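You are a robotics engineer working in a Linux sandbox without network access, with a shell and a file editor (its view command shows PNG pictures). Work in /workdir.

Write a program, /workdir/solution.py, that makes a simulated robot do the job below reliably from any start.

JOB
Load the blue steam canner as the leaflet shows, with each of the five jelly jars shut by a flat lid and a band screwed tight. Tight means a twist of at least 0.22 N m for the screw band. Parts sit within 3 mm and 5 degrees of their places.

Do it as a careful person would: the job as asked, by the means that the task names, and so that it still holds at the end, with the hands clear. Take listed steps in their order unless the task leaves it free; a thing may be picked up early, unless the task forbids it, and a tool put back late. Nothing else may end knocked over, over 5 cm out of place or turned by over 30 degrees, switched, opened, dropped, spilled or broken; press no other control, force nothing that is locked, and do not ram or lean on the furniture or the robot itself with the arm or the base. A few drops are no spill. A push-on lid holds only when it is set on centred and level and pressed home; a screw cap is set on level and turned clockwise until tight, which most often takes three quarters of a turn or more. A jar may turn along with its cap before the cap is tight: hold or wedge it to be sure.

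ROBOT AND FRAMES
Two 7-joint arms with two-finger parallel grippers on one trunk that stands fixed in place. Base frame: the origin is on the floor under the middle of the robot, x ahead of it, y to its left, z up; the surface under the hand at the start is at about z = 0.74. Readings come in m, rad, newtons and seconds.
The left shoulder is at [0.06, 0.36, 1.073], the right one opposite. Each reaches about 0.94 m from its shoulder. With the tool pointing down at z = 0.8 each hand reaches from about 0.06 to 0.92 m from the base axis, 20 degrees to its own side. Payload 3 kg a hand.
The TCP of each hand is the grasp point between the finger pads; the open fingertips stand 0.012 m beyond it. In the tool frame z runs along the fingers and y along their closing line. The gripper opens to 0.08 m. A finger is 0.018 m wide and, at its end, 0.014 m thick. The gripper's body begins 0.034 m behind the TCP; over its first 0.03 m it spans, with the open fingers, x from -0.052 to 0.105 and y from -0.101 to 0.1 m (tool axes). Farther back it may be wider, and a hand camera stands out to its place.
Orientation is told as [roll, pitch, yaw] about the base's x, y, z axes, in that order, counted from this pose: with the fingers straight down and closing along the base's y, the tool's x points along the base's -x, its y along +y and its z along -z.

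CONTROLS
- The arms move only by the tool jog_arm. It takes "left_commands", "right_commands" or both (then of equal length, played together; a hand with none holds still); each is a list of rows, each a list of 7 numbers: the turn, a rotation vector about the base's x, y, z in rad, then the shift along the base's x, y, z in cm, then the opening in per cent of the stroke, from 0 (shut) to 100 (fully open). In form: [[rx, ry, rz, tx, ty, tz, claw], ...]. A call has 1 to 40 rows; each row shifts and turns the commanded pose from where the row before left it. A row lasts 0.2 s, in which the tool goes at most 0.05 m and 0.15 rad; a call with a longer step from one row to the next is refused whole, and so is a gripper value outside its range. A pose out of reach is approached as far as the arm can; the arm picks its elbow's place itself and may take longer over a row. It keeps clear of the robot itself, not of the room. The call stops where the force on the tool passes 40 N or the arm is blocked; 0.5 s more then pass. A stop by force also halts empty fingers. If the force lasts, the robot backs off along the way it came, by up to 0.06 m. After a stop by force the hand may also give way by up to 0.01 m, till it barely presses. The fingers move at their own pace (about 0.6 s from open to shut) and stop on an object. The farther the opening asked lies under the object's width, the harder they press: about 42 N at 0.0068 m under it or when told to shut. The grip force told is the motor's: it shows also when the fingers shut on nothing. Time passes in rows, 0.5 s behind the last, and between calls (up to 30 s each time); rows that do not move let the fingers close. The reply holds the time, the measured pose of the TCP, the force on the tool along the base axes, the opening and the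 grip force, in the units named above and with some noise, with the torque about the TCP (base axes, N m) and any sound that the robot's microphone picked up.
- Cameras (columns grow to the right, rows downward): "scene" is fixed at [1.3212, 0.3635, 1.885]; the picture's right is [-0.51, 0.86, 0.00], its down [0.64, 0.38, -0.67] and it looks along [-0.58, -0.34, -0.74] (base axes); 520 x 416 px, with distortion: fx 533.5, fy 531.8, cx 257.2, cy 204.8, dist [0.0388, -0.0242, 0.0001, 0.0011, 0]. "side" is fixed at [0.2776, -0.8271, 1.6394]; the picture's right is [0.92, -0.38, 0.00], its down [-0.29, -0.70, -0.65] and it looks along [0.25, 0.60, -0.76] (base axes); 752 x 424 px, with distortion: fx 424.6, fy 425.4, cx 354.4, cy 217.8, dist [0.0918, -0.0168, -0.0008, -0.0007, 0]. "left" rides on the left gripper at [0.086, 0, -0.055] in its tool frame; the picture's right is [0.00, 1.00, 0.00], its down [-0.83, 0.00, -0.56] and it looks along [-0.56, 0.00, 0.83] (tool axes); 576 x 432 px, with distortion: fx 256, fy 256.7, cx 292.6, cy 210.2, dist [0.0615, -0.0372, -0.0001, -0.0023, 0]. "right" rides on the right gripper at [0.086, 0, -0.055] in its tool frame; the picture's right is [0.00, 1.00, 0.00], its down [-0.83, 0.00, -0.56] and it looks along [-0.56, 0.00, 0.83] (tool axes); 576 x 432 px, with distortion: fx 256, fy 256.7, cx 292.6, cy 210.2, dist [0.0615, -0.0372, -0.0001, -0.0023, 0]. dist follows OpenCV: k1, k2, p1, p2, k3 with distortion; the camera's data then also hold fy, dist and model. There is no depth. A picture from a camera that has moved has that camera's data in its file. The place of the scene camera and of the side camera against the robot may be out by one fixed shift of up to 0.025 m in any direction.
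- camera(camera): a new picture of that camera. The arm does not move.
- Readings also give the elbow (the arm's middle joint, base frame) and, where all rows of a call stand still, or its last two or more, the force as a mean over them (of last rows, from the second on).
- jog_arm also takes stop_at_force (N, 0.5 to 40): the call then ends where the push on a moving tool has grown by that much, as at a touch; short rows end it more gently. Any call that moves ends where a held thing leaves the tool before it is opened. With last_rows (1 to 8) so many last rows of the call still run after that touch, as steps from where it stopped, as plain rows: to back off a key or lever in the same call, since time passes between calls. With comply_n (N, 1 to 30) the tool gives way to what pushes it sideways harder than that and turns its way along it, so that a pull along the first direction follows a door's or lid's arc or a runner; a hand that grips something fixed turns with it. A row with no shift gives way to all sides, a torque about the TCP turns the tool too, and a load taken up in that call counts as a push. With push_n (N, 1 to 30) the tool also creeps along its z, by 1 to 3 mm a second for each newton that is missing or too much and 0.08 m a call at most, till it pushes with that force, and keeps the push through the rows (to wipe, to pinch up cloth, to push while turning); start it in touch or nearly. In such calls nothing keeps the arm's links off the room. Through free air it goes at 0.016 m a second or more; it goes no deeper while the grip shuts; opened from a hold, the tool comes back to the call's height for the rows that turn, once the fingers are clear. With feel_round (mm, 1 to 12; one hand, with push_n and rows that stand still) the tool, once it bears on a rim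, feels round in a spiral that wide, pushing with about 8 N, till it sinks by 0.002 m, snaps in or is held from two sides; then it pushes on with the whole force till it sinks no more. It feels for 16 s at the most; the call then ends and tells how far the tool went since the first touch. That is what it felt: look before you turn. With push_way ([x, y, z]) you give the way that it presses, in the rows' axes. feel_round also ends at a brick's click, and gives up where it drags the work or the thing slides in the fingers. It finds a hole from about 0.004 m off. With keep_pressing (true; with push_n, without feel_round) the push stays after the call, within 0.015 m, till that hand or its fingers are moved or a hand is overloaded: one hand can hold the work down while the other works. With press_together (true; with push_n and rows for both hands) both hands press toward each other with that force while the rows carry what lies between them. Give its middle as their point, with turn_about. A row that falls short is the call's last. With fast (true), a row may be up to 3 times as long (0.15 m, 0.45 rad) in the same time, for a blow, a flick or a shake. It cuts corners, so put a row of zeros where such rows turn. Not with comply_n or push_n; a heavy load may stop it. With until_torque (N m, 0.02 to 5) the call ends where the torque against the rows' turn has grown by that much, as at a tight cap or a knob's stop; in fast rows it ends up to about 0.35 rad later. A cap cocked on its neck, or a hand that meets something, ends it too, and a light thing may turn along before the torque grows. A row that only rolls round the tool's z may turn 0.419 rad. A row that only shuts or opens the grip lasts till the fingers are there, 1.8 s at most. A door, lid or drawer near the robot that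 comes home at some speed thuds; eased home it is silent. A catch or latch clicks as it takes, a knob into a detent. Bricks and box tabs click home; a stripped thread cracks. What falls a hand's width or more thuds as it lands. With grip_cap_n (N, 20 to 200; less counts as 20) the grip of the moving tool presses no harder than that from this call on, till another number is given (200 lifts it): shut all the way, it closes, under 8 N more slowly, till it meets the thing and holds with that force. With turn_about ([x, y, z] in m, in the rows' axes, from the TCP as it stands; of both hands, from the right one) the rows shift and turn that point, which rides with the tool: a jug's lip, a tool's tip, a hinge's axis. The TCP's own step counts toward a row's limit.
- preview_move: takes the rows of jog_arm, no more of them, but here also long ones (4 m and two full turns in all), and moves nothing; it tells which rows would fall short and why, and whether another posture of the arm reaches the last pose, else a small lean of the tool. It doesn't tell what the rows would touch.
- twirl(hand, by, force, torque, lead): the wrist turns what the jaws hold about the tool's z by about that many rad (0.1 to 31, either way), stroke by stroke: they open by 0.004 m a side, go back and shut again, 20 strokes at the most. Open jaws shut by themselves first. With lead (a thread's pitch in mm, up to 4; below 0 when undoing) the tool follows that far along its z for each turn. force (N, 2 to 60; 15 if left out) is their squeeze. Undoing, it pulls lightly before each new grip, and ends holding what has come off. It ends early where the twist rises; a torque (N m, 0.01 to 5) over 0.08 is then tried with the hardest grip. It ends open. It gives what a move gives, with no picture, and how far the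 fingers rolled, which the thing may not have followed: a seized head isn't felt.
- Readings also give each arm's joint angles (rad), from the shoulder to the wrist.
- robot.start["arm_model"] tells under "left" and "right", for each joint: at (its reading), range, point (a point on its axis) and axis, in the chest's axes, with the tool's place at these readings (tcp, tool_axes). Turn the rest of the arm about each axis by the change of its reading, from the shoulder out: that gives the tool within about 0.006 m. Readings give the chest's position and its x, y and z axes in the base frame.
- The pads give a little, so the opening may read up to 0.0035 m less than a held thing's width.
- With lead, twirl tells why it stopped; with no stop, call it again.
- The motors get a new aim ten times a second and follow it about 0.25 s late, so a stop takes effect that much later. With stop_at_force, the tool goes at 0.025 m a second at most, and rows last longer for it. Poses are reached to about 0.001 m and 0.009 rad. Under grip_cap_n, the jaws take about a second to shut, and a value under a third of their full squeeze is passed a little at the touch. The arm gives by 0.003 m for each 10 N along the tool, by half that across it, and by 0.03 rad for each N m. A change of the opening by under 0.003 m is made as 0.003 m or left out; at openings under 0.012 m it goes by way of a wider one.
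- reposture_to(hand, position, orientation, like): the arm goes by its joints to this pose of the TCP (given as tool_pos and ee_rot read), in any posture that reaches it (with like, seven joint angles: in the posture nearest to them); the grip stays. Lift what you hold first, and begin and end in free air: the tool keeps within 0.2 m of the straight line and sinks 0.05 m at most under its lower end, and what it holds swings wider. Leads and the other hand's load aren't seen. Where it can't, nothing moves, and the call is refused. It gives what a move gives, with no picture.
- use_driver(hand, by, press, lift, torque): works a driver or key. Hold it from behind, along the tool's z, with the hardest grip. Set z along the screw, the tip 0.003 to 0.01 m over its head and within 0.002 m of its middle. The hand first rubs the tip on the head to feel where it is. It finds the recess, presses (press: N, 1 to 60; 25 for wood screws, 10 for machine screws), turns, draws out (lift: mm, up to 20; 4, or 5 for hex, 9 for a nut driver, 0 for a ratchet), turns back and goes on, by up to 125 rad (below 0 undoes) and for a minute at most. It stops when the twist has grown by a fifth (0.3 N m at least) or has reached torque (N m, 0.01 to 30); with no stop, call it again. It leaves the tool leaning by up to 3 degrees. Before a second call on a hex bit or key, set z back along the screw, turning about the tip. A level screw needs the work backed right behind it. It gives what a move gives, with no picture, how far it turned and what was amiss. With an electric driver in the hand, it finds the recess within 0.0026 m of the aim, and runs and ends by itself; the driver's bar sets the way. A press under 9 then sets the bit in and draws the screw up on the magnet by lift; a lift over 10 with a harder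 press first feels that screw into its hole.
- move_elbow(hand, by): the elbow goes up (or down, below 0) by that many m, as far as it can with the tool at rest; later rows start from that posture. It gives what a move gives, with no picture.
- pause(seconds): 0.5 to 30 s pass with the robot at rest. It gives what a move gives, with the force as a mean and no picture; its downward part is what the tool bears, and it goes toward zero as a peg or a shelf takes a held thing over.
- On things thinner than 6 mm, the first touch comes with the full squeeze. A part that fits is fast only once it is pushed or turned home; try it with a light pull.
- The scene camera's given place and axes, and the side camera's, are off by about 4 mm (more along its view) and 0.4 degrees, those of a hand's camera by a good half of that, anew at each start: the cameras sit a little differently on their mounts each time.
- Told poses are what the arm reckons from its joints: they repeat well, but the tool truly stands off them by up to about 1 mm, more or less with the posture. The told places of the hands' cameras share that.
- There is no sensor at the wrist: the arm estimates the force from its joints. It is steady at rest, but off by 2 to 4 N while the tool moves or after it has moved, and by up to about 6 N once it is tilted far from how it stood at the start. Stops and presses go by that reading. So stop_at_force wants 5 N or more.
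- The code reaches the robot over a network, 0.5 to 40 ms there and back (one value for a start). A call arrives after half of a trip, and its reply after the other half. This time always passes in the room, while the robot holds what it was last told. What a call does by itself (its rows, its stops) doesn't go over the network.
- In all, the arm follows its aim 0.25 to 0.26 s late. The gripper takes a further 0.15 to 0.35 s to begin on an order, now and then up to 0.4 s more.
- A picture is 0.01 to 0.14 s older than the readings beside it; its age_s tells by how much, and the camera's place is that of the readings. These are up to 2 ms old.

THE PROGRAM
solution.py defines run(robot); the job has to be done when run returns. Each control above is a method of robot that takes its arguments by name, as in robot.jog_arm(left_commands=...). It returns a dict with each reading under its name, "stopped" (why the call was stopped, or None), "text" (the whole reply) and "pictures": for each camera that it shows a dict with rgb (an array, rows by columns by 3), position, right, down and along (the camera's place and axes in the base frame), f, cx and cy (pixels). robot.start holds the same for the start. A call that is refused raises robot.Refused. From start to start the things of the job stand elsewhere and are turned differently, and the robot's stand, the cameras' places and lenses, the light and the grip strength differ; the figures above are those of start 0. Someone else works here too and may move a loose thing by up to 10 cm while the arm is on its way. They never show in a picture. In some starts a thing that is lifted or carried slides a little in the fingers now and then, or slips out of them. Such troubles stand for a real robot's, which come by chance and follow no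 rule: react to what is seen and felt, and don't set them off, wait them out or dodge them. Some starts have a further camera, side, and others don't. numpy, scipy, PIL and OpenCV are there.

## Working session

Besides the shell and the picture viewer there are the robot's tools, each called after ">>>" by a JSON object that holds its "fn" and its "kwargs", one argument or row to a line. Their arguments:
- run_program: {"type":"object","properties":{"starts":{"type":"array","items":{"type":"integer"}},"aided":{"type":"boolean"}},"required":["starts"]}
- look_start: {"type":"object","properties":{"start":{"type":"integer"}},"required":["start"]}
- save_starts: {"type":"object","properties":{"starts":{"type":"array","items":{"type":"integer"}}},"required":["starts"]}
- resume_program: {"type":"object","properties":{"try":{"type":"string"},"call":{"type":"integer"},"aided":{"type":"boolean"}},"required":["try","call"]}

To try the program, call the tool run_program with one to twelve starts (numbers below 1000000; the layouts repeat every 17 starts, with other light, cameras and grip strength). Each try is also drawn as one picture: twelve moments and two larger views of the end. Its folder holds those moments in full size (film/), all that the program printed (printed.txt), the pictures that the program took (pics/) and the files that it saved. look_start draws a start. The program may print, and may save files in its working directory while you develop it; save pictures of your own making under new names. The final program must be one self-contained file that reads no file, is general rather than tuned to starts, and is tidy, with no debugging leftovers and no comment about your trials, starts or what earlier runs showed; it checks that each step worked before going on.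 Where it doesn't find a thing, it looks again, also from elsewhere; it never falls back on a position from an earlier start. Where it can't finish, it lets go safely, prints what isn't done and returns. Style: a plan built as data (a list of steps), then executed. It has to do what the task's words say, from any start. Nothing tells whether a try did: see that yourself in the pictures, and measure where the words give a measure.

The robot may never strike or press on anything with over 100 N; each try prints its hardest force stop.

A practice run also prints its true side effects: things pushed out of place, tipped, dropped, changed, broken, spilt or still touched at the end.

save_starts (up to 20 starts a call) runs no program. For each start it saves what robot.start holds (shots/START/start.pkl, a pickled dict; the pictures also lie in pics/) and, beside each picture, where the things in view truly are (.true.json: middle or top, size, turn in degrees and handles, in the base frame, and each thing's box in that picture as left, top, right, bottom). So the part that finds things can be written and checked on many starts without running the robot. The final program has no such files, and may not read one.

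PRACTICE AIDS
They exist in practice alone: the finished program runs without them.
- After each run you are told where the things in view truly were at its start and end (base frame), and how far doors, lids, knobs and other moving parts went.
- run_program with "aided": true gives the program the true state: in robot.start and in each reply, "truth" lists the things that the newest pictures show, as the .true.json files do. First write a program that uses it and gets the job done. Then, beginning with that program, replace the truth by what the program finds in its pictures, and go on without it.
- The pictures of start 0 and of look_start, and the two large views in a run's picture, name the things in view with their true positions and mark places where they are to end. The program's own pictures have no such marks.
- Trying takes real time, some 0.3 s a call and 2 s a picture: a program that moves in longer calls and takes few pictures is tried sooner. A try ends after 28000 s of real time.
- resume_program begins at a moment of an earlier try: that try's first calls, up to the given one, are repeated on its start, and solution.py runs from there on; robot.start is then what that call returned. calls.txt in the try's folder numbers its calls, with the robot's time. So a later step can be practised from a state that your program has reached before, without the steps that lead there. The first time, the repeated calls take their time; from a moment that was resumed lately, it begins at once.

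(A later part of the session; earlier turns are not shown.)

```bash
cd /workdir/dev; sed -n 1,420p job.py
```

```text
class Job:
    """What is known of the table and the canner, and the steps of the work."""

    def __init__(self, robot):
        readings = dict(robot.start)
        self.left, self.right = Arm(robot, readings, "left"), Arm(robot, readings, "right")
        self.pan = None
        self.rack, self.rack_yaw = None, None
        self.pockets = ["empty"] * 5
        self.jars = np.zeros((5, 3))
        self.dome = None
        self.meter = None
        self.missing = {kind: part.count for kind, part in PARTS.items()}
        self.table = {kind: [] for kind in SHAPES}
        self.misses = []
        self.views = []

    # Getting about

    def other(self, arm):
        return self.right if arm is self.left else self.left

    def route(self, arm, point, axes):
        """Up, in from the leaflet and the edge of the reach, across while turning, out and down.

        The hand is laid level or set upright on its own side, where it doesn't come in line with the forearm.
        """
        height = max(point[2], HIGH if self.dome is not None or arm.hold and arm.hold.kind == "dome" else CRUISE)
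        swing = Rotation.from_matrix(axes @ arm.axes.T).magnitude()
        if apart(point, arm.pos) < 0.008 and swing < 0.05:
            return [(point, axes)]

        def inside(end, end_axes):
            """The poses that lead from an end of the route to where the hand crosses the table."""
            if end_axes[2, 2] > -0.5:
                lobby = np.array([end[0], arm.side * 0.36, max(end[2], 1.0)])
                return [(lobby, end_axes), (lobby, attitude(yaw_of(end_axes)))]
            end = at(end, max(height, end[2]))
            end[0] = min(end[0], np.inf if self.pan is None else self.pan[0] + 0.02)
            return [(end - max(0.0, apart(end, arm.shoulder) - 0.70) * heading(bearing(end, arm.shoulder)), end_axes)]

        poses = [(at(arm.pos, max(height, arm.pos[2])), arm.axes)]
        if apart(point, arm.pos) > 0.04 or swing > 0.2:
            poses += inside(arm.pos, arm.axes) + inside(point, axes)[::-1]
        poses += [(at(point, height), axes)]
        path = arm.path([(arm.within_reach(*pose), pose[1]) for pose in poses], 0.044)[1:]
        return [(arm.within_reach(*pose), pose[1]) for pose in path] + [(point, axes)]

    def travel(self, arm, point, axes):
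        """Take the route to a pose; where a joint comes to its end on the way, set out anew from home."""
        try:
            arm.follow(self.route(arm, point, axes))
        except OutOfReach:
            arm.straighten()
            arm.follow(self.route(arm, point, axes))

    def park(self, arm):
        """Take the hand home, out of the other one's way, and undo any drift of the elbow."""
        if np.linalg.norm(arm.pos - arm.home) > 0.02:
            self.travel(arm, arm.home, attitude(0))
        if abs(arm.read("joint angles") - EASY_POSTURE).max() > 0.55:
            arm.straighten()

    def arm_for(self, point, usual, reach=0.86):
        """The usual arm, unless only the other one gets there; the idle one is taken out of the way."""
        arm = min((usual, self.other(usual)), key=lambda one: max(reach, apart(point, one.shoulder)))
        self.park(self.other(arm))
        return arm

    def obstacles(self, point, spare, within):
        """Rings (x, y, inner radius, outer radius, top) for the things round a point, but for those within spare."""
        things = [(kind, foot) for kind, feet in self.table.items() for foot in feet]
        things += [("jar", foot) for foot, state in zip(self.jars, self.pockets) if state != "empty"]
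        things += [(kind, foot) for kind, foot in (("rack", self.rack), ("dome", self.dome)) if foot is not None]
        things = [(kind, foot) for kind, foot in things if apart(foot, point) >= spare] + [("pan", self.pan)]
        rings = [(*foot[:2], *radii, foot[2] + top) for kind, foot in things for *radii, top in SHAPES[kind]]
        return np.array([one for one in rings if apart(one, point) < one[3] + within]).reshape(-1, 5)

    def awkwardness(self, arm, point, yaws, lean, opening, spare=0.012):
        """How badly the hand fits at the point with each of the yaws; infinite where it can't."""
        axes = attitude(yaws, lean)
        hand = point + hand_outline(opening) @ axes.swapaxes(1, 2)
        rings = np.r_[self.obstacles(point, spare, 0.15), [(0, 0, -1, 9, TABLE - 0.001)]]
        away = apart(hand[:, :, None], rings)
        gaps = np.maximum(np.maximum(away - rings[:, 3], rings[:, 2] - away), hand[..., 2:] - rings[:, 4]).min(1)
        x, y, z = np.moveaxis(hand - self.pan, -1, 0)
        leaflet = ((x - 0.15 - 0.36 * z) * (abs(y) < 0.3)).max(1).clip(0)
        roll = abs(wrap(yaws - arm.easy_yaw(point)))
        stretch = np.maximum(arm.stretch(point, axes), arm.stretch(point + 0.04 * UP, axes))
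        cost = ((1 - gaps / 0.012).clip(0) ** 2).sum(1) + 15 * leaflet + 0.01 * roll ** 2 + lean ** 2
        cost += 20 * (stretch - 0.69).clip(0)
        return np.where((gaps.min(1) > -0.002) & (roll < 2.55) & (stretch < 0.706), cost, np.inf)

    def choose(self, arm, picks, place, opening, most):
        """The number of the pick that suits the hand best, and its attitudes there and at the place, with one lean."""
        options = []
        for lean in np.linspace(-most, most, 2 * round(most / 0.07) + 1):
            *costs, later = (self.awkwardness(arm, point, YAWS, lean, opening) for point in (*picks, place))
            options += [(cost.min() + later.min(), number, YAWS[[cost.argmin(), later.argmin()]], lean)
                        for number, cost in enumerate(costs)]
        cost, number, yaws, lean = min(options, key=lambda one: one[0])
        require(np.isfinite(cost), f"the {arm.name} hand has no room or reach there")
        return number, *attitude(yaws, lean)

    # Looking

    def look_at(self, arm, point, roll, height, aside=0.0):
        yaw = arm.easy_yaw(point) + roll
        self.travel(arm, arm.within_reach(at(point, height) + aside * heading(yaw), attitude(yaw)), attitude(yaw))
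        return arm.look()

    def seek(self, arm, near, find):
        """What find makes of the hand's view; where that is nothing, of views from other sides."""
        found, upright = find(arm.look()), turn(-yaw_of(arm.axes) * UP) @ arm.axes
        point = at(near, max(arm.pos[2] + 0.01, CRUISE - 0.02))
        for roll in sorted((1.6, 0.0, -1.6), key=lambda roll: -abs(wrap(arm.easy_yaw(near) + roll - yaw_of(arm.axes))))[:2]:
            if found is None:
                axes = turn((arm.easy_yaw(near) + roll) * UP) @ upright
                self.travel(arm, arm.within_reach(point, axes), axes)
                found = find(arm.look())
        return found

    def sight(self, arm, kind, near, half=0.012):
        foot = self.seek(arm, near, lambda view: locate(view, kind, near, half))
        require(foot is not None, f"the {kind} isn't where it was")
        return foot

    def sight_round(self, arm, kind, near):
        """A thing's foot as the mean of views from three sides."""
        feet = [locate(self.look_at(arm, near, roll, HIGH), kind, near, 0.015) for roll in (2.1, 0.0, -2.1)]
        feet = np.array([foot for foot in feet if foot is not None])
        require(len(feet) > 1 and np.ptp(feet, 0).max() < 0.005, f"the {kind} isn't where it was")
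        return feet.mean(0)

    def survey(self):
        """Find the pan and all that still stands on the table."""
        self.views = []
        for arm in (self.left, self.right):
            self.overlook(arm, (0.52, arm.side * 0.28), -0.2)
        x, y, _ = self.find_pan(MIDDLE) if self.pan is None else self.pan
        for arm in (self.right, self.left):
            self.overlook(arm, (x - 0.2, y + arm.side * 0.1), -0.2)
            self.overlook(arm, (min(x - 0.02, 0.7), y + arm.side * 0.33), -0.1)
        foot = self.find_pan(None)
        require(foot is not None, "the pan isn't in view")
        self.move_pan(foot, 0.008)
        for kind, count in {**self.missing, "block": 1}.items():
            self.table[kind] = self.find_loose(kind, count)
        if not self.table["rail"]:
            pairs = [(a, b) for a, b in itertools.combinations(self.table["lid"], 2) if apart(a, b) < 0.07]
            self.table["rail"] = [a + share * (b - a) for a, b in pairs for share in np.linspace(-0.35, 1.35, 8)]
        self.table["meter"] = self.find_glints()[:1]

    def find_pan(self, otherwise):
        """The pan's foot in the survey's views; once it is covered, going by the dome's knob."""
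        kind, z = ("pan", TABLE) if self.dome is None else ("dome", self.dome[2])
        found = search(self.views, kind, at(MIDDLE, z), 0.32)
        return at(found[0][1], TABLE) if found else otherwise

    def overlook(self, arm, point, lean):
        self.park(self.other(arm))
        arm.opening = 0.08
        self.travel(arm, at(point, 1.06), attitude(0, lean))
        self.views.append(arm.look())

    def find_glints(self):
        """Places where the thermometer may be, the likeliest first: the leaflet and the table's edge glint too."""
        taken = [(self.pan, 0.11)] + [(foot, SHAPES[kind][0][1] + 0.008) for kind in PARTS for foot in self.table[kind]]
        front = min([self.pan[0] - 0.2] + [point[0] for point in self.table["rail"]]) - 0.03
        points = [point for _, point in search_patches(self.views, "metal", self.pan, (0.26, 0.66))
                  if point[0] > front and all(apart(point, foot) > radius for foot, radius in taken)]
        return sorted(points, key=lambda point: point[0] > self.pan[0] + 0.19 and abs(point[1] - self.pan[1]) < 0.24)

    def move_pan(self, foot, slack=0.0):
        """Note where the pan is seen; what it holds goes along when it has really moved."""
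        if self.pan is not None and apart(foot, self.pan) > 0.008 and self.rack is not None:
            self.rack, self.jars = self.rack + foot - self.pan, self.jars + foot - self.pan
            self.dome = None if self.dome is None else at(foot, self.dome[2])
        if self.pan is None or apart(foot, self.pan) > slack:
            self.pan = foot

    def doubt(self, foot):
        """How much speaks against a find: lids belong on their stand, and a close look may have shown nothing."""
        return 0.05 * (foot[2] < RAIL) + 0.1 * sum(np.linalg.norm(foot - other) < 0.012 for other in self.misses)

    def find_loose(self, kind, count):
        """The likeliest feet of so many parts; a mere patch of the right colour may be one that has fallen over."""
        if not count:
            return []
        levels, half = (RAIL, TABLE) if kind == "lid" else (TABLE,), (0.32, 0.66)
        found = [one for z in levels for one in search(self.views, kind, at(self.pan, z), half)]
        if kind in BODIES:
            patches = search_patches(self.views, LOOKS[kind].colour, self.pan, half)
            found += [(0.15 * score, point) for score, point in patches]
        feet = []
        for _, foot in sorted(found, key=lambda one: self.doubt(one[1]) - one[0]):
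            near = min(apart(foot, arm.shoulder) for arm in (self.left, self.right)) < 0.92
            if near and apart(foot, self.pan) > 0.115 and all(apart(foot, other) > 0.04 for other in feet):
                feet.append(foot)
        return feet[:count]

    def calibrate_camera(self, arm):
        """Learn the true place of the hand's camera from three views of the rack's steam holes."""
        foot = self.loose("rack")[0] if self.rack is None else self.rack
        self.park(self.other(arm))
        found = calibrate([self.look_at(arm, foot, arm.side * roll, 0.88) for roll in (2, 0, -2)], foot)
        self.misses = [] if found else self.misses + [foot]
        require(found, "the rack's holes aren't clear")
        arm.camera.mount, foot, self.rack_yaw = found
        if self.rack is None:
            self.table["rack"] = [foot]
        else:
            self.rack = foot

    def loose(self, kind):
        require(self.table[kind], f"no {kind} is in view")
        return self.table[kind]

    # Taking and setting down

    def approach(self, arm, kind, foot, axes, opening):
        """Hover close over a thing; returns its foot once two looks agree on it."""
        arm.opening, top = opening, LOOKS[kind].circles[-1 if kind == "rack" else 0][1]
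        self.travel(arm, arm.within_reach(at(foot, max(CRUISE, foot[2] + top + 0.06)), axes), axes)
        first = self.sight(arm, kind, foot, 0.02)
        require(apart(first, foot) < 0.012, f"the {kind} has moved")
        self.travel(arm, first + (top + 0.026) * UP, axes)
        foot = self.sight(arm, kind, first)
        require(apart(first, foot) < 0.006, f"the {kind} is moving")
        self.travel(arm, foot + (top + 0.022) * UP, axes)
        arm.align(foot + (top + 0.022) * UP, axes)
        return foot

    def grasp(self, arm, kind, point, width):
        """Close on a thing at this point; for a lid the fingertips may have to rest on the table."""
        if kind == "lid" and arm.axes[2, 2] < -0.8:
            left = arm.creep(point + 0.005 * UP) + 0.005
            left = arm.creep(point, step=0.0004, force=5) if left < 0.007 else left
        else:
            left = arm.creep(point)
        if left > 0.0036:
            self.table["bump"] += [arm.pos + arm.axes @ (0, side * (arm.width / 2 + 0.007), 0.012) for side in (-1, 1)]
            raise Trouble(f"the hand met something on its way to the {kind}")
        self.table["bump"] = []
        arm.grip(0.0)
        require(arm.holds(width), f"the {kind} isn't properly between the fingers")

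    def fetch(self, arm, kind, seat):
        """Take the handiest part of a kind off the table; returns the hand's attitude for setting it on the seat."""
        part, feet = PARTS[kind], self.loose(kind)
        self.park(self.other(arm))
        foot = feet[0]
        try:
            number, pick, place = self.choose(arm, feet + part.grip * UP, seat + part.grip * UP, part.opening, part.lean)
            foot = feet.pop(number)
            foot = self.approach(arm, kind, foot, pick, part.opening)
        except Trouble:
            self.misses.append(foot)
            if kind in BODIES:
                self.put_right(self.arm_for(foot, arm, 0.78), kind, foot)
            raise
        self.grasp(arm, kind, foot + part.grip * UP, part.width)
        arm.hold = Hold(kind, arm.pos[2] - foot[2], arm.pos, pick)
        self.misses = []
        arm.move(arm.pos + 0.015 * UP, pick, step=0.008)
        require(arm.holds(part.width), f"the {kind} slipped out")
        return place

    def lower(self, arm, seat, axes, hover, depth, aim=None):
        """Set what the hand holds on its seat, which aim finds anew in a view; depth is how far it goes in.

        Where it lands on an edge instead, the places round about are tried in turn.
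        """
        kind, drop = arm.hold.kind, arm.hold.drop
        above = arm.within_reach(seat + (drop + hover) * UP, axes)
        for aside in PROBES * (0.0013 if kind == "band" else 0.0022):
            self.travel(arm, above, axes)
            require(arm.width > 0.01, f"the {kind} slipped out")
            view = arm.look()
            slide = slide_of(view, kind, arm.pos - drop * UP)
            if aim:
                found = aim(view)
                seat = self.seek(arm, seat, aim) if found is None else found
                require(seat is not None, f"the place for the {kind} isn't where it was")
            point = seat + (drop + slide) * UP + turn(yaw_of(axes) * UP) @ aside
            self.travel(arm, point + (depth + 0.005) * UP, axes)
            arm.align(point + (depth + 0.005) * UP, axes)
            arm.creep(point - min(0.004, depth / 2) * UP, step=0.0015, force=6)
            require(arm.width > 0.01, f"the {kind} slipped out")
            if arm.pos[2] - point[2] < np.clip(depth - 0.0013, 0.003, 0.006):
                return seat
        raise Trouble(f"the {kind} doesn't go into its place")

    def release(self, arm, opening, rise=0.05):
        arm.grip(opening)
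        arm.hold = None
        arm.move(arm.pos + 0.02 * UP, step=0.01)
        arm.move(arm.within_reach(arm.pos + (rise - 0.02) * UP, arm.axes))

    def let_go(self):
        """Put back whatever is held, then take both hands clear."""
        for arm in sorted((self.left, self.right), key=lambda one: one.hold is not None):
            if arm.hold and arm.width > 0.003:
                self.travel(arm, arm.within_reach(arm.hold.origin + 0.08 * UP, arm.hold.axes), arm.hold.axes)
                arm.creep(at(arm.hold.origin, max(arm.hold.origin[2] - 0.001, TABLE + 0.014)), step=0.003)
            arm.hold = None
            if arm.opening == 0:
                arm.grip(min(0.08, arm.width + 0.012))
            away = -0.15 * arm.axes[:, 2] if arm.axes[2, 2] > -0.6 else 0.04 * UP
            arm.jog(arm.rows([(arm.within_reach(arm.pos + away, arm.axes), arm.axes)], 0.015))
            self.park(arm)

    # Things that lie anyhow

    def inspect(self, arm, kind, near):
        """The middle and axis of a thing near a point, from views all round it, or None."""
        rolls = np.array([2.3, 1.15, 0.0, -1.15, -2.3])
        cameras = near - 0.07 * heading(arm.easy_yaw(near) + rolls)
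        height = CRUISE if self.dome is None else HIGH
        views = [self.look_at(arm, near, roll, height) for roll in rolls[apart(cameras, self.pan) > 0.11][:4]]
        fit, middle, axis = find_body(views, kind, near)
        return (middle, axis) if fit > BODIES[kind].fit else None

    def grip_across(self, arm, point, axis, opening, later):
        """The hand's best attitude for closing across an axis; later tells the cost of that axis in the tool's axes."""
        yaws = wrap(bearing(axis, UP) + YAWS)
        yaws, options = yaws[abs(attitude(yaws)[..., 1] @ axis) < 0.06], []
        for lean in np.linspace(-0.96, 0.96, 41):
            costs = self.awkwardness(arm, point, yaws, lean, opening)
            options += [(cost + later(axis @ axes), axes) for cost, axes in zip(costs, attitude(yaws, lean))
                        if np.isfinite(cost)]
        require(options, f"the {arm.name} hand has no room or reach there")
        return min(options, key=lambda one: one[0])[1]

    def take(self, arm, kind, point, axes, width):
        """Come down on a thing, take it and draw it clear of the pan."""
        arm.opening = min(width + 0.016, 0.064)
        self.travel(arm, point + 0.052 * UP, axes)
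        arm.align(point + 0.05 * UP, axes)
        self.grasp(arm, kind, point, width)
        arm.hold = Hold(kind, 0.0, arm.pos, axes)
        clear = max(0.0, 0.136 - apart(point, self.pan)) * heading(bearing(point, self.pan))
        arm.follow([(point + 0.008 * UP, axes), (point + 0.012 * UP + clear, axes)], step=0.008)
        require(arm.holds(width), f"the {kind} slipped out")

    def set_aside(self, arm, kind, height, lean):
        """Give what the hand holds a free spot that both arms reach as the place to put it back."""
        spots = level_grid(self.pan + (-0.09, -self.pan[1], height), (0.09, 0.3), 0.015).reshape(-1, 3)
        rings = self.obstacles(self.pan, 0.0, np.inf)
        room = (apart(spots[:, None], rings) - rings[:, 3]).min(1).clip(max=0.12)
        far = np.maximum(apart(spots, self.left.shoulder), apart(spots, self.right.shoulder))
        spot = spots[np.argmax(room - 0.05 * far - (far - 0.76).clip(0))]
        yaws = arm.easy_yaw(spot) + np.r_[-2.3:-0.8:0.1, 0.9:2.4:0.1]
        arm.hold = Hold(kind, 0.0, spot, attitude(yaws[self.awkwardness(arm, spot, yaws, lean, 0.064).argmin()], lean))

    def face_off(self, arm, middle, lean, roll=0.0):
        """Hold a thing's middle before the other hand's open fingers, both hands leaning and rolled alike."""
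        other, meeting = self.other(arm), np.array([self.pan[0] - 0.17, 0.0, CRUISE if lean < 1 else 1.0])
        axes, facing = (attitude(-one.side * np.pi / 2, lean) @ turn(roll * UP) for one in (arm, other))
        self.travel(arm, meeting - axes @ middle, axes)
        other.opening = 0.066
        self.travel(other, meeting - 0.09 * facing[:, 2], facing)
        other.move(meeting - 0.07 * facing[:, 2], facing)

    def gauge(self, arm, kind, middle, axis):
        """Measure a thing in the hand with both cameras; its middle and axis are in the tool's axes."""
        views = [self.left.look(), self.right.look()]
        poses = [(arm.pos + arm.axes @ middle, arm.axes @ turn([0, tip, 0]) @ axis) for tip in (0, -0.15, 0.15)]
        fit, middle, axis = max((refine_body(views, kind, *pose) for pose in poses), key=lambda one: one[0])
        require(fit > 0.1 and arm.width > 0.003, f"the {kind} isn't in the hand")
        return (middle - arm.pos) @ arm.axes, axis @ arm.axes

    def hand_over(self, giver, kind, middle, axis, lean, depth, width):
        """Pass a thing to the other hand, which takes it from its top, depth short of its middle and leaning by lean.

        Its middle and axis are given in the giver's axes and returned in the taker's.
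        """
        taker = self.other(giver)
        crossed = -np.pi / 4 if kind in ("lid", "band") else 0.0
        self.face_off(giver, middle, (np.pi + lean + np.arctan2(axis[0], axis[2])) / 2, crossed)
        middle, axis = self.gauge(giver, kind, middle, axis)
        middle, axis, facing = giver.pos + giver.axes @ middle, giver.axes @ axis, taker.axes
        taker.align(middle - (depth + 0.027) * facing[:, 2], facing)
        self.grasp(taker, kind, middle - depth * facing[:, 2], width)
        giver.grip(0.064)
        giver.hold = None
        self.set_aside(taker, kind, depth + (PARTS[kind].grip - depth if kind in PARTS else STEM_TIP), lean)
        giver.move(giver.pos - 0.05 * giver.axes[:, 2], step=0.01)
        return taker, (middle - taker.pos) @ taker.axes, axis @ taker.axes

    def put_right(self, arm, kind, near):
        """Where a part near this point has fallen over, take it so that it is put back upright on a free spot."""
        found = self.inspect(arm, kind, near)
        require(found, f"the {kind} isn't where it was")
        (middle, axis), part, half = found, PARTS[kind], BODIES[kind].half
        if axis[2] > 0.99 and kind == "lid" and abs(middle[2] - half - RAIL) < 0.004:
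            return
        self.table[kind] = [foot for foot in self.table[kind] if apart(foot, middle) > 0.03]
        depth, flat = part.grip - half, abs(axis[2]) > 0.6
        point = middle + depth * axis * (np.sign(axis[2]) if flat else -1.0 * (kind == "jar"))
        point[2] = max(point[2], TABLE + part.grip) if flat else point[2]
        axes = self.grip_across(arm, point, axis, part.opening, lambda own: 20 * own[0] ** 2 if flat else 1 + own[0])
        self.take(arm, kind, point, axes, part.width)
        middle, axis = (middle - arm.hold.origin) @ axes, axis @ axes
        if axis[2] > 0.6 or kind == "jar" and axis[0] < -0.6:
            self.hand_over(arm, kind, middle, axis, 0.0, depth, part.width)
        else:
            tipped = 0.45 * np.sign(-axis[0]) * (kind == "band" and not flat)
            self.set_aside(arm, kind, part.grip if flat else part.width / 2, tipped)
        raise Trouble(f"the {kind} had fallen over and is stood up again")

    # The rack

    def load_rack(self):
        arm, part = self.right, PARTS["rack"]
        if self.rack is None:
            arm = self.arm_for(self.loose("rack")[0], arm)
            self.move_pan(self.sight_round(arm, "pan", self.pan))
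```

```bash
cd /workdir/dev; sed -n 420,700p job.py; cat plan.py
```

```text
            self.move_pan(self.sight_round(arm, "pan", self.pan))
            seat = at(self.pan, part.seat)
            self.lower(arm, seat, self.fetch(arm, "rack", seat), 0.06, 0.034)
            self.release(arm, part.opening, 0.07)
            self.rack, self.missing["rack"] = seat, 0
        self.rack = self.sight(arm, "rack", self.rack)

    def centre_rack(self):
        """Shift the rack back to the pan's middle where the work has moved it."""
        for _ in range(3):
            foot = self.sight_round(self.arm_for(self.rack, self.right), "knob", self.rack)
            self.rack, self.jars = foot, self.jars + foot - self.rack
            if apart(self.rack, self.pan) < 0.0013:
                return
            self.turn_rack(0.0)

    def serve(self, arm, state, reach):
        """The next pocket in this state; the rack is turned first if none of them is within the reach."""
        due = np.array([one == state for one in self.pockets])

        def distances(angle):
            return np.where(due, apart(pocket_floors(self.rack, self.rack_yaw + angle), arm.shoulder), np.inf)

        if distances(0).min() > reach:
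            self.turn_rack(max(np.radians(np.arange(-180, 180, 4)), key=lambda angle: (
                (distances(angle) < reach - 0.004).sum() - 0.1 * abs(angle) - 20 * max(reach - 0.004, distances(angle).min()))))
        return int(np.argmax(np.where(distances(0) <= max(reach, distances(0).min()), distances(0), 0)))

    def turn_rack(self, angle):
        """Turn the rack in the pan by its knob, taking its weight off the pan meanwhile."""
        arm, part = self.arm_for(self.rack, self.right), PARTS["rack"]
        count = int(abs(angle) / 1.05) + 1
        for stroke in [angle / count] * count:
            point, yaws, options = self.rack + (part.grip + 0.002) * UP, np.radians(np.arange(-180, 180, 6)), []
            for lean in np.linspace(-0.24, 0.24, 9):
                free = arm.stretch(point, attitude(yaws + stroke, lean)) < 0.704
                free &= abs(wrap(yaws - arm.easy_yaw(point)) + stroke) < 2.55
                costs = np.where(free, self.awkwardness(arm, point, yaws, lean, 0.030), np.inf)
                options.append((costs.min(), yaws[costs.argmin()], lean))
            cost, yaw, lean = min(options)
            require(np.isfinite(cost), "the hand has no room at the rack's knob")
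            foot = self.approach(arm, "knob", self.rack, attitude(yaw, lean), 0.030)
            self.grasp(arm, "knob", at(foot, point[2]), part.width)
            start, way = arm.pos, at(self.pan - arm.pos, 0).clip(-0.004, 0.004)
            poses = [(start + share * way + 0.0045 * UP, attitude(yaw + share * stroke, lean))
                     for share in np.linspace(0, 1, 16)]
            arm.follow(poses + [(start + way, poses[-1][1])], step=0.0015)
            self.release(arm, 0.030, 0.08)
            self.rack, self.jars = at(start + way, part.seat), self.jars + at(start + way - self.rack, 0)
            self.follow_rack(arm.look(), np.linspace(0, 1.1 * stroke, 45))

    def follow_rack(self, view, angles):
        """Note by which of these angles the rack has turned, going by the jars in it."""
        play, turns = level_grid(np.zeros(3), 0.004, 0.001).reshape(-1, 1, 3), turn(np.outer(angles, UP))
        fits = []
        for foot, state in zip(self.jars, self.pockets):
            if state != "empty":
                kind, z = TOPS[state]
                feet = at(self.rack, z) + turns @ at(foot - self.rack, 0) + play
                fits.append(circle_fit(view, kind, feet.reshape(-1, 3)).reshape(-1, len(angles)))
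        fits = ndimage.gaussian_filter1d(np.max(fits, 1).mean(0), 1.0)
        require(fits.max() > 0.18, "the jars in the rack aren't clear")
        self.rack_yaw += angles[fits.argmax()]
        self.jars = self.rack + (self.jars - self.rack) @ turns[fits.argmax()].T

    # Jars, lids and bands

    def sight_pocket(self, view, pocket):
        yaw, dots, holes = match_holes(view, self.rack, self.rack_yaw + np.radians(np.arange(-9, 10, 1.5)))
        own = holes // 7 == pocket
        if own.sum() < 3 and len(holes) < 10:
            return None
        errors = dots - rack_holes(self.rack, yaw)[holes]
        self.rack_yaw = yaw
        return pocket_floors(self.rack, yaw)[pocket] + np.median(errors[own] if own.sum() >= 3 else errors, 0)

    def load_jar(self):
        arm = self.left
        pocket = self.serve(arm, "empty", 0.835)
        seat = pocket_floors(self.rack, self.rack_yaw)[pocket]
        axes = self.fetch(arm, "jar", seat)
        seat = self.lower(arm, seat, axes, 0.1, 0.012, lambda view: self.sight_pocket(view, pocket))
        self.release(arm, PARTS["jar"].opening)
        self.jars[pocket] = self.sight(arm, "jar", seat)
        require(apart(self.jars[pocket], seat) < 0.004, "the jar isn't in its pocket")
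        self.pockets[pocket] = "jar"
        self.missing["jar"] -= 1

    def sight_top(self, view, kind, pocket, z):
        foot = locate(view, kind, at(self.jars[pocket], PARTS[kind].seat), 0.01)
        if foot is None:
            return None
        self.jars[pocket] = at(foot, PARTS["jar"].seat)
        return at(foot, z)

    def load_lid(self):
        arm, part = self.right, PARTS["lid"]
        pocket = self.serve(arm, "jar", 0.785)
        above = at(self.jars[pocket], part.seat + 0.004)
        axes = self.fetch(arm, "lid", above)
        above = self.lower(arm, above, axes, 0.04, 0.0, lambda view: self.sight_top(view, "jar", pocket, above[2]))
        self.release(arm, part.opening, 0.04)
        require(apart(self.sight(arm, "lid", at(above, part.seat)), above) < 0.003, "the lid lies askew")
        self.pockets[pocket] = "lid"
        self.missing["lid"] -= 1

    def load_band(self):
        arm, part = self.right, PARTS["band"]
        pocket = self.serve(arm, "lid", 0.785)
        seat = at(self.jars[pocket], part.seat)
        self.fetch(arm, "band", seat)
        axes = attitude(arm.easy_yaw(seat) + 2.35)
        self.lower(arm, seat, axes, 0.05, 0.007, lambda view: self.sight_top(view, "lid", pocket, part.seat))
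        self.pockets[pocket] = "band"
        self.missing["band"] -= 1
        home, arm.hold = seat[2] + arm.hold.drop - 0.004, None
        for stroke in range(4):
            if stroke > 1 and arm.pos[2] < home:
                break
            if stroke:
                point = arm.pos
                arm.grip(0.058)
                arm.follow([(point + 0.016 * UP, arm.axes), (point + 0.016 * UP, axes)], step=0.008)
                self.grasp(arm, "band", point, part.width)
            arm.jog([arm.row(-0.14 * UP)] * 33, push_n=9, until_torque=0.4)
        self.release(arm, 0.058, 0.03)

    def tighten(self):
        """Lift a jar by its band, hold it with the other hand, twist the band tight and set the jar back."""
        arm, helper, part = self.right, self.left, PARTS["band"]
        pocket = self.pockets.index("band")
        station, back = np.array([self.pan[0] - 0.17, 0.0, 0.93]), np.array([0.0, 1.0, 0.0])
        level, across = attitude(-np.pi / 2, np.pi / 2), attitude(np.pi / 2)
        seat = at(self.jars[pocket], PARTS["jar"].seat)
        _, axes, _ = self.choose(arm, [seat + 0.063 * UP], seat + 0.063 * UP, 0.058, 0.0)
        foot = self.approach(arm, "shut jar", seat, axes, 0.060)
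        self.grasp(arm, "band", foot + 0.063 * UP, part.width)
        arm.hold = Hold("shut jar", arm.pos[2] - seat[2], arm.pos, axes)
        arm.move(arm.pos + 0.02 * UP, axes, step=0.008)
        self.travel(arm, station + 0.037 * UP, across)
        require(arm.holds(part.width), "the jar slipped out")
        helper.opening = 0.075
        self.travel(helper, station + 0.09 * back, level)
        helper.align(station + 0.04 * back, level)
        self.grasp(helper, "jar", station, PARTS["jar"].width)
        tight = self.twist(arm, station + 0.037 * UP)
        helper.grip(0.075)
        helper.follow([(station + 0.04 * back, level), (station + 0.25 * back, level)], step=0.03)
        self.park(helper)
        self.lower(arm, seat, axes, 0.1, 0.012, lambda view: self.sight_pocket(view, pocket))
        self.release(arm, 0.058)
        self.jars[pocket] = self.sight(arm, "shut jar", seat)
        require(tight, "the band doesn't get tight")
        self.pockets[pocket] = "tight"

    def twist_felt(self, count):
        """The twist between the two hands, as a mean over some readings."""
        readings = [self.right.call("pause", seconds=0.5) for _ in range(count)]
        return np.mean([one["right_torque"][2] - one["left_torque"][2] for one in readings]) / 2

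    def twist(self, arm, point):
        """Turn the band clockwise, stroke by stroke; tells whether it has resisted well over the twist asked for."""

        def grip_anew(yaw):
            arm.grip(0.059)
            arm.jog(arm.rows([(point, attitude(yaw))], 0.01) + [arm.row()] * 2)
            arm.grip(0.0)

        felt = []
        for step in range(150):
            if step % 25 == 0:
                grip_anew(np.pi / 2 + 0.6)
            arm.jog([arm.row(-0.025 * UP, -0.000012 * UP)] * 2)
            felt.append(self.twist_felt(3))
            tight = max(felt) > 0.55 or sum(twist > 0.3 for twist in felt) >= 3
            if tight:
                break
        grip_anew(np.pi / 2)
        return tight

    # The dome and the thermometer

    def load_dome(self):
        arm, part = self.left, PARTS["dome"]
        self.park(self.right)
        if self.dome is None:
            self.move_pan(self.sight_round(arm, "pan", self.pan), 0.005)
            seat = at(self.pan, part.seat)
            self.lower(arm, seat, self.fetch(arm, "dome", seat), 0.07, 0.012)
            self.release(arm, part.opening)
            self.dome, self.missing["dome"] = seat, 0
        self.dome = self.sight(arm, "dome", self.dome)

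    def spot_meter(self):
        """The arm to take the thermometer with, its dial's middle and the way that the dial faces."""
        self.survey()
        for point in self.find_glints()[:6]:
            arm = self.arm_for(point, self.right)
            found = self.inspect(arm, "thermometer", point)
            if found:
                self.table["meter"] = []
                return arm, *found
        raise Trouble("the thermometer isn't in view")

    def over_knob(self, arm, lean):
        """How awkward it is for the hand to reach the dome's knob with this lean, and the best yaw for it."""
        costs = self.awkwardness(arm, self.dome + (KNOB_TOP + 0.009) * UP, YAWS, lean, 0.052, spare=0.0)
        return costs.min(), YAWS[costs.argmin()]

    def take_by_stem(self, arm, dial, face):
        """Take the thermometer that lies on its face and pass it to the other hand."""
        point = dial - 0.03 * face
        _, axes, _ = self.choose(arm, [point], point, 0.023, 0.63)
        self.take(arm, "thermometer", point, axes, 2 * STEM_RADIUS)
        lean = min(np.arange(0, -0.65, -0.05), key=lambda lean: self.over_knob(self.other(arm), lean)[0])
        return self.hand_over(arm, "thermometer", (dial - point) @ axes, face @ axes, lean, 0.003, 2 * DIAL_RADIUS)

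    def take_by_rim(self, arm, dial, face):
        """Take the thermometer so that the hand fits over the knob; where it can't, move it to a free spot first."""
        axes = self.grip_across(arm, dial, face, 0.056, lambda own: min(99, self.over_knob(arm, upright_lean(own))[0]))
        point = dial - 0.003 * axes[:, 2]
        self.take(arm, "thermometer", point, axes, 2 * DIAL_RADIUS)
        if not np.isfinite(self.over_knob(arm, upright_lean(face @ axes))[0]):
            self.set_aside(arm, "thermometer", point[2] - TABLE, np.arcsin(-axes[2, 0]))
            raise Trouble("the thermometer lay too closely hemmed in and is moved")
        self.face_off(arm, (dial - point) @ axes, 1.3)
        return arm, (dial - point) @ axes, face @ axes

    def load_meter(self):
        arm, dial, face = self.spot_meter()
        arm, dial, face = (self.take_by_stem if face[2] < -0.5 else self.take_by_rim)(arm, dial, face)
        dial, face = self.gauge(arm, "thermometer", dial, face)
        other = self.other(arm)
        other.move(other.pos + (0, other.side * 0.1, 0))
        self.park(other)
        self.insert_meter(arm, dial, face)

    def insert_meter(self, arm, dial, face):
        lean = upright_lean(face)
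        cost, yaw = self.over_knob(arm, lean)
        require(np.isfinite(cost), "the hand has no room at the dome's knob")
        axes = attitude(yaw, lean)
        axes = turn(np.cross(axes @ face, UP)) @ axes
        home = (KNOB_TOP + DIAL_HALF) * UP - axes @ dial
        viewing = attitude(yaw, max(lean, -0.2))
        self.park(arm)
        self.travel(arm, arm.within_reach(self.dome + home + 0.1 * UP, viewing), viewing)
        self.dome = self.sight(arm, "dome", self.dome)
        point = self.dome + home
        self.travel(arm, arm.within_reach(point + 0.07 * UP, axes), axes)
        arm.align(point + (STEM_TIP + 0.003) * UP, axes)
        arm.creep(point - 0.002 * UP, step=0.003, force=6)
        if arm.pos[2] - point[2] > 0.01:
            arm.jog([arm.row()] * 3, push_n=8, feel_round=5, push_way=[0, 0, -1])
        require(arm.pos[2] - point[2] < 0.01 and arm.width > 0.03, "the stem doesn't go into the knob")
        self.release(arm, 0.052)
        require(apart(self.sight(arm, "dial", self.dome), self.dome) < 0.005, "the thermometer isn't in the knob")


Step = namedtuple("Step", "name action")


def make_plan(job):
    plan = [
        Step("find the parts", job.survey),
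        Step("check the right camera", lambda: job.calibrate_camera(job.right)),
        Step("rack into the pan", job.load_rack),
        Step("check the left camera", lambda: job.calibrate_camera(job.left)),
    ]
    plan += [Step(f"jar {n} into the rack", job.load_jar) for n in range(1, 6)]
    plan += [Step(f"lid {n} on its jar", job.load_lid) for n in range(1, 6)]
    for n in range(1, 6):
        plan += [Step(f"band {n} on its jar", job.load_band), Step(f"band {n} tight", job.tighten)]
    return plan + [
        Step("rack in the pan's middle", job.centre_rack),
        Step("dome on the pan", job.load_dome),
        Step("thermometer into the dome", job.load_meter),
    ]


def carry_out(robot, job, step):
    """Try a step; after trouble, let go, look at the table anew and try again."""
    for attempt in range(8):
        try:
            if attempt:
                job.let_go()
                job.survey()
            step.action()
            return True
        except (Trouble, robot.Refused) as trouble:
            print(f"{step.name}: {trouble}")
    return False


def run(robot):
    job = Job(robot)
    plan = make_plan(job)
    done = list(itertools.takewhile(lambda step: carry_out(robot, job, step), plan))
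    try:
        job.let_go()
    except (Trouble, robot.Refused) as trouble:
        print(f"taking the hands clear: {trouble}")
    left = [step.name for step in plan[len(done):]]
    print(f"Not done: {', '.join(left)}." if left else "The canner is loaded.")
```

```bash
cd /workdir/dev; cat view.py find.py
```

```text
def sample(image, uv):
    """The image's values between its pixels; zero outside it."""
    flat = uv.reshape(-1, 2)
    padded = np.zeros((len(flat) // 1024 * 1024 + 1024, 2), np.float32)
    padded[:len(flat)] = flat
    values = cv2.remap(image, padded.reshape(-1, 1024, 2), None, cv2.INTER_LINEAR)
    return values.reshape(-1, *image.shape[2:])[:len(flat)].reshape(uv.shape[:-1] + image.shape[2:])


class Camera:
    """What is learnt of a hand's camera: its true place on the mount and how it shows the table's wood."""

    def __init__(self):
        self.mount = np.zeros(6)
        self.wood = None


class View:
    """A picture of a hand's camera, with its colours and edges and without the hand itself."""

    def __init__(self, picture, camera, tcp, tool, opening):
        self.picture, self.tcp, self.tool = picture, tcp, tool
        self.focal = np.array([picture["f"], picture.get("fy", picture["f"])])
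        self.middle = np.array([picture["cx"], picture["cy"]])
        self.distortion = np.array(picture.get("dist", np.zeros(5)), float)
        self.remount(camera.mount)
        self.free = self.mask_hand(opening)
        rgb = cv2.GaussianBlur(picture["rgb"].astype(np.float32), (0, 0), 0.7)

        slope = cv2.Scharr(rgb, -1, 1, 0) + 1j * cv2.Scharr(rgb, -1, 0, 1)
        twice, power = (slope ** 2).sum(2), (abs(slope) ** 2).sum(2)
        twice *= self.free / (cv2.dilate(power, np.ones((5, 5))) + 12 * np.percentile(power, 40) + 2e4)
        self.edges = np.dstack([twice.real, twice.imag, self.free]).astype(np.float32)

        tones = np.log(rgb + 8) @ np.float32([[1, 0, -1], [0.5, -1, 0.5], [1 / 3] * 3]).T
        if camera.wood is None:
            woody = (tones[..., 0] > 0.2) & (abs(tones[..., 1]) < 0.08) & (rgb.max(2) < 250) & (self.free > 0)
            camera.wood = np.median(tones[woody], 0)
        warm, pink, self.light = np.moveaxis(tones - camera.wood, -1, 0)
        jelly, glare = pink + 0.1 * warm > 0.05, rgb[..., :2].min(2) > 235
        wood = (abs(warm) < 0.2) & (abs(pink) < 0.06)
        spot = cv2.morphologyEx(self.light, cv2.MORPH_BLACKHAT, np.ones((9, 9))) > 0.15
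        colours = {
            "wood": wood,
            "jelly": jelly,
            "blue": warm < -0.55,
            "gold": (pink < -0.045) & (warm > -0.2) | glare,
            "metal": (warm > -0.65) & (warm < -0.2) & ~jelly,
            "black": (self.light < -0.15) & (warm < -0.05) & ~jelly,
            "spot": cv2.dilate(np.uint8(spot & (cv2.blur(np.float32(wood), (15, 15)) > 0.7)), np.ones((3, 3))),
        }
        self.colours = {name: mask * self.free for name, mask in colours.items()}

    def remount(self, mount):
        """Correct the camera's told place by a shift and a turn in its own axes."""
        told = Rotation.from_matrix([self.picture[key] for key in ("right", "down", "along")]).as_matrix()
        self.origin = self.picture["position"] + mount[:3] @ told
        self.axes = turn(mount[3:]) @ told

    def mask_hand(self, opening):
        mask = np.ones(self.picture["rgb"].shape[:2], np.uint8)
        for side, ends in itertools.product((-1, 1), zip(FINGER, FINGER[1:])):
            corners = [(x, side * (opening / 2 + y), z) for z, *ys in ends for y in ys for x in (-0.011, 0.011)]
            outline = self.pixels(self.tcp + corners @ self.tool.T).astype(np.int32)
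            cv2.fillConvexPoly(mask, cv2.convexHull(outline), 0)
        mask[-25:] = 0
        return cv2.erode(mask, np.ones((5, 5)), borderValue=0).astype(np.float32)

    def pixels(self, points):
        x, y, z = np.tensordot(self.axes, points - self.origin, (1, -1))
        x, y = x / np.maximum(z, 1e-3), y / np.maximum(z, 1e-3)
        k1, k2, p1, p2, k3 = self.distortion
        r2 = np.minimum(x * x + y * y, 2.3)
        radial = 1 + r2 * (k1 + r2 * (k2 + r2 * k3)) + 2 * np.clip(p1 * y + p2 * x, -0.1, 0.1)
        return np.stack([x * radial + p2 * r2, y * radial + p1 * r2], -1) * self.focal + self.middle

    def ground(self, uv, z):
        """Where the rays of these pixels meet the level z."""
        flat = cv2.undistortPoints(((uv - self.middle) / self.focal).reshape(-1, 1, 2), np.eye(3), self.distortion)
        rays = np.c_[flat[:, 0], np.ones(len(flat))] @ self.axes
        return self.origin + rays * (z - self.origin[2]) / rays[:, 2:]

    def read(self, image, points):
        return sample(image, self.pixels(points))

    def follow(self, curves):
        """For each point of the curves: how well an edge runs along it (-1 to 1) and whether it is in view."""
        uv = self.pixels(curves)
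        way = np.gradient(uv[..., 0] + 1j * uv[..., 1], axis=-1) ** 2
        found = sample(self.edges, uv)
        return -(found[..., 0] * way.real + found[..., 1] * way.imag) / (abs(way) + 1e-9), found[..., 2]

def level_grid(centre, half, cell):
    """Points on a level rectangle round the centre; half is its half size, or those along x and y."""
    steps = [np.arange(-size, size + cell / 2, cell) for size in np.broadcast_to(half, 2)]
    return centre + np.stack(np.meshgrid(*steps, [0.0], indexing="ij"), -1)[:, :, 0]


def ring(radius, height, count=48):
    return radius * heading(np.arange(count) * 2 * np.pi / count) + height * UP


def climb(score, start, steps, halvings=4):
    """The best place near the start, by a pattern search; score rates many places at once."""
    moves = np.array(list(itertools.product(*[(0, -step, step) if step else (0,) for step in steps])))
    for _ in range(12 * halvings):
        scores = score(start + moves)
        best = np.argmax(scores)
        start = start + moves[best]
        if best == 0:
            moves, halvings = moves / 2, halvings - 1
            if not halvings:
                break
    return scores[best], start


def edge_fit(view, curves):
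    """How well the picture's edges follow each set of curves, as far as they are in view."""
    along, seen = view.follow(curves)
    return along.sum((-2, -1)) / np.maximum(seen.sum((-2, -1)), 0.75 * np.prod(seen.shape[-2:]))


def circle_fit(view, kind, feet):
    circles = np.array([ring(*circle) for circle in LOOKS[kind].circles])
    parts = np.array_split(feet, 1 + len(feet) // 2000)
    return np.concatenate([edge_fit(view, part[:, None, None] + circles) for part in parts])


def on_circle(view, image, grid, radius, height):
    """The image's mean on a level circle round each point of the grid."""
    steps = int(radius / (grid[1, 0, 0] - grid[0, 0, 0]))
    circle = cv2.circle(np.zeros((2 * steps + 1,) * 2, np.float32), (steps, steps), steps, 1)
    return cv2.filter2D(view.read(image, grid + height * UP), -1, circle / circle.sum())


def summits(grid, scores, least, spacing):
    """The local best points of the grid, best first."""
    size = int(2 * spacing / (grid[1, 0, 0] - grid[0, 0, 0]))
    tops = (scores == ndimage.maximum_filter(scores, size)) & (scores > least)
    found = []
    for index in np.argsort(-scores[tops]):
        if all(apart(grid[tops][index], other) > spacing for _, other in found):
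            found.append((scores[tops][index], grid[tops][index]))
    return found


def search(views, kind, centre, half):
    """Things of a kind that stand on the centre's level, roughly, as (fit, foot) and best first."""
    look, grid, least = LOOKS[kind], level_grid(centre, half, 0.002), 0.25 if kind == "pan" else 0.5
    seen = np.array([on_circle(view, view.free, grid, *look.probe) for view in views])
    coloured = np.array([on_circle(view, view.colours[look.colour], grid, *look.probe) for view in views])
    likely = ndimage.maximum_filter(coloured.sum(0) > least * np.maximum(seen.sum(0), 1.0), 3)
    fits = np.zeros(seen.shape)
    for view, fit, colour in zip(views, fits, coloured):
        worth = likely & (ndimage.maximum_filter(colour, 3) > 0.8 * least)
        fit[worth] = circle_fit(view, kind, grid[worth])
    fits = ndimage.maximum_filter(fits, (1, 5, 5)) * 0.7 + ndimage.uniform_filter(fits, (1, 3, 3)) * 0.3
    return summits(grid, (fits * seen).sum(0) / (seen.sum(0) + 0.5), 0.1, 0.04)


def search_patches(views, colour, centre, half):
    """Small patches of a colour on the wood that show in two views or more, as (score, point) and best first."""
    grid, scores = level_grid(centre, half, 0.002), []
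    for view in views:
        core, around, wood = (on_circle(view, view.colours[name], grid, radius, 0.016)
                              for name, radius in ((colour, 0.008), (colour, 0.034), ("wood", 0.04)))
        scores.append(cv2.GaussianBlur((core - around).clip(0) * np.sqrt(wood.clip(0)), (0, 0), 2))
    return summits(grid, np.sqrt(np.sort(scores, 0)[-2:].prod(0)), 0.1, 0.04)


def body_fit(view, kind, middles, axes, colour=0.0):
    """How well things with these middles and axes explain the picture's edges and, by a weight, its colours."""
    body, middles, axes = BODIES[kind], middles[:, None], np.broadcast_to(axes, middles.shape)[:, None]
    towards = unit(view.origin - middles)
    facing = (towards * axes).sum(-1)
    across = unit(np.cross(axes, towards))
    x, y, _ = ring(1, 0, 40).T
    circle = x[:, None] * np.cross(across, axes) + y[:, None] * across
    along = np.linspace(*body.wall[1:], 20)[:, None]
    wall = np.r_[along, along[::-1]] * axes + body.wall[0] * np.repeat([1, -1], 20)[:, None] * across
    curves = [radius * circle + level * axes for radius, level, _ in body.rims] + [wall]
    shown = [1.0 * ((facing * level > 0) | (x > 1 - 2 * share)) for _, level, share in body.rims]
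    hidden = np.linalg.norm(np.cross(wall + DIAL_HALF * axes, towards), axis=-1) < DIAL_RADIUS * facing
    shown.append(min(1.0, np.ptp(along) / 0.035) * ~(hidden & (kind == "thermometer")))
    fits = (view.follow(middles[:, None] + np.stack(curves, 1))[0] * np.stack(shown, 1)).sum((1, 2)) / 120
    for radius, level, name in body.patches if colour else ():
        share = view.read(view.colours[name], middles + radius * circle + level * axes).mean(1)
        fits += colour * share * (facing[:, 0] * level >= 0)
    return fits


def refine_body(views, kind, middle, axis, resting=False):
    """The fit, middle and axis of the thing near this pose; resting keeps its lowest point on the table."""
    body, first = BODIES[kind], unit(np.cross(axis, [0.6, 0.7, 0.4]))
    tips = np.array([first, np.cross(axis, first)]) / 0.03
    corners = np.array([rim[:2] for rim in body.rims] + [body.wall[:2]])

    def unpack(poses):
        axes = unit(axis + poses[:, 3:] @ tips)
        lowest = TABLE + (corners @ [apart(axes, UP), -axes[:, 2]]).max(0)
        return np.c_[poses[:, :2], lowest if resting else np.maximum(lowest, poses[:, 2])], axes

    fit, pose = climb(lambda poses: np.mean([body_fit(view, kind, *unpack(poses)) for view in views], 0),
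                      np.r_[middle, 0, 0], [0.002, 0.002, 0 if resting else 0.002, 0.002, 0.002])
    return fit, *(part[0] for part in unpack(pose[None]))


def find_body(views, kind, near):
    """The fit, middle and axis of a thing near a point, tried in each way that it can rest."""

    def fit_of(middles, axis):
        return np.mean([body_fit(view, kind, middles, axis, colour=0.2) for view in views], 0)

    tries = []
    for tilt, height in BODIES[kind].rests:
        middles = level_grid(at(near, TABLE + height), 0.03, 0.002).reshape(-1, 3)
        for way in np.linspace(0, 2 * np.pi, int(1 + 22 * np.sin(tilt)), endpoint=False):
            axis = np.sin(tilt) * heading(way) + np.cos(tilt) * UP
            fits = fit_of(middles, axis)
            tries.append((fits.max(), middles[fits.argmax()], axis))
    tries.sort(key=lambda one: -one[0])
    poses = [refine_body(views, kind, middle, sign * axis, resting=kind == "thermometer")
             for _, middle, axis in tries[:6] for sign in (1, -1)]
    return max(poses, key=lambda pose: fit_of(pose[1][None], pose[2]))


def upturned(view, kind, foot):
    """Whether a lid or a band that lies on this foot's level looks the wrong way up."""
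    if kind not in ("lid", "band"):
        return False
    middles = level_grid(foot + BODIES[kind].half * UP, 0.002, 0.0005).reshape(-1, 3)
    return body_fit(view, kind, middles, -UP, 0.3).max() > body_fit(view, kind, middles, UP, 0.3).max()


def locate(view, kind, near, half):
    """The foot of the thing that stands within half of a point and on its level, or None."""
    look, feet = LOOKS[kind], level_grid(near, half, 0.001).reshape(-1, 3)
    best = feet[np.argsort(-circle_fit(view, kind, feet))[:3]]
    fit, foot = max((climb(lambda some: circle_fit(view, kind, some), foot, [0.0005, 0.0005, 0]) for foot in best),
                    key=lambda one: one[0])
    probe = foot + ring(*look.probe)
    coloured = view.read(view.colours[look.colour], probe).sum() >= look.share * view.read(view.free, probe).sum()
    return foot if fit > look.fit and coloured and not upturned(view, kind, foot) else None


def slide_of(view, kind, foot):
    """How far a held thing hangs below this foot; zero unless the picture clearly tells otherwise."""
    slides = np.arange(-0.003, 0.014, 0.0002)
    fits = circle_fit(view, kind, foot - np.outer(slides, UP))
    return slides[fits.argmax()] if fits.max() > fits[abs(slides) < 0.0015].max() + 0.04 else 0.0


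def dark_dots(view, centre, half):
    """The middles of the small spots on the centre's level that are darker than all round them."""
    cell = 0.0006
    points = level_grid(centre, half, cell)
    light = cv2.GaussianBlur(view.read(view.light, points), (0, 0), 1.5)
    around = np.rint(ring(8, 0, 12)[:, :2]).astype(int)
    contrast = np.min([np.roll(light, step, (0, 1)) for step in around], 0) - light
    depth = cv2.GaussianBlur(light, (0, 0), 5) - cv2.GaussianBlur(light, (0, 0), 1.5)
    peaks = (depth == ndimage.maximum_filter(depth, 9)) & (contrast > 0.15)
    i, j = np.nonzero(peaks & ndimage.binary_erosion(view.read(view.free, points) > 0.99, iterations=8))
    dots = points[i, j]
    for axis, (a, b) in enumerate([(depth[i - 1, j], depth[i + 1, j]), (depth[i, j - 1], depth[i, j + 1])]):
        dots[:, axis] += cell * (b - a) / (4 * depth[i, j] - 2 * a - 2 * b + 1e-9)
    return dots


def pocket_floors(foot, yaw):
    return foot + POCKET_RADIUS * heading(yaw + np.radians(np.arange(0, 360, 72))) + PLATE * UP


def rack_holes(foot, yaw):
    """The rack's steam holes: seven in each of the five pockets."""
    rosette = np.r_[[[0, 0, 0]], HOLE_RADIUS * heading(yaw + np.radians(np.arange(18, 378, 60)))]
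    return (pocket_floors(foot, yaw)[:, None] + rosette).reshape(-1, 3)


def match_holes(view, foot, yaws, scales=(1.0,)):
    """Steam holes in view of a rack near this foot: its best yaw, the holes' places and their numbers."""
    dots = dark_dots(view, foot + PLATE * UP, 0.1)
    best = (0.0, yaws[0], dots[:0], np.zeros(0, int))
    for yaw, scale in itertools.product(yaws, scales):
        gaps = dots[:, None] - foot - (rack_holes(foot, yaw) - foot) * (scale, scale, 1)
        for shift in gaps[np.linalg.norm(gaps, axis=2) < 0.009][::2]:
            misses = apart(gaps, shift)
            score, near = np.exp(-(misses.min(1) / 0.0015) ** 2).sum(), misses.min(1) < 0.0025
            if score > best[0]:
                best = (score, yaw, dots[near], misses.argmin(1)[near])
    return best[1:]


def calibrate(views, foot):
    """From several views of the rack: the camera's place on its mount and the rack's foot and yaw, or None."""
    yaws, scales = np.radians(np.arange(0, 360, 2)), np.linspace(0.955, 1.045, 5)
    feet = [locate(view, "rack", foot, 0.02) for view in views]
    matches = [match_holes(view, foot if own is None else own, yaws, scales) for view, own in zip(views, feet)]
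    seen = [(view, view.pixels(dots), holes) for view, (_, dots, holes) in zip(views, matches) if len(holes) >= 9]
    if len(seen) < 2:
        return None

    def misses(guess):
        places = rack_holes(at(guess[6:], foot[2]), guess[8])
        for view in views:
            view.remount(guess[:6])
        errors = [(view.pixels(places[holes]) - uv).ravel() for view, uv, holes in seen]
        return np.concatenate(errors + [guess[:3] / 0.006, guess[3:6] / 0.008])

    yaw = max(matches, key=lambda one: len(one[2]))[0]
    fit = least_squares(misses, np.r_[np.zeros(6), foot[:2], yaw], loss="soft_l1", f_scale=0.7, x_scale=0.001)
    return (fit.x[:6], at(fit.x[6:], foot[2]), fit.x[8]) if np.percentile(abs(fit.fun), 80) < 1.0 else None
```

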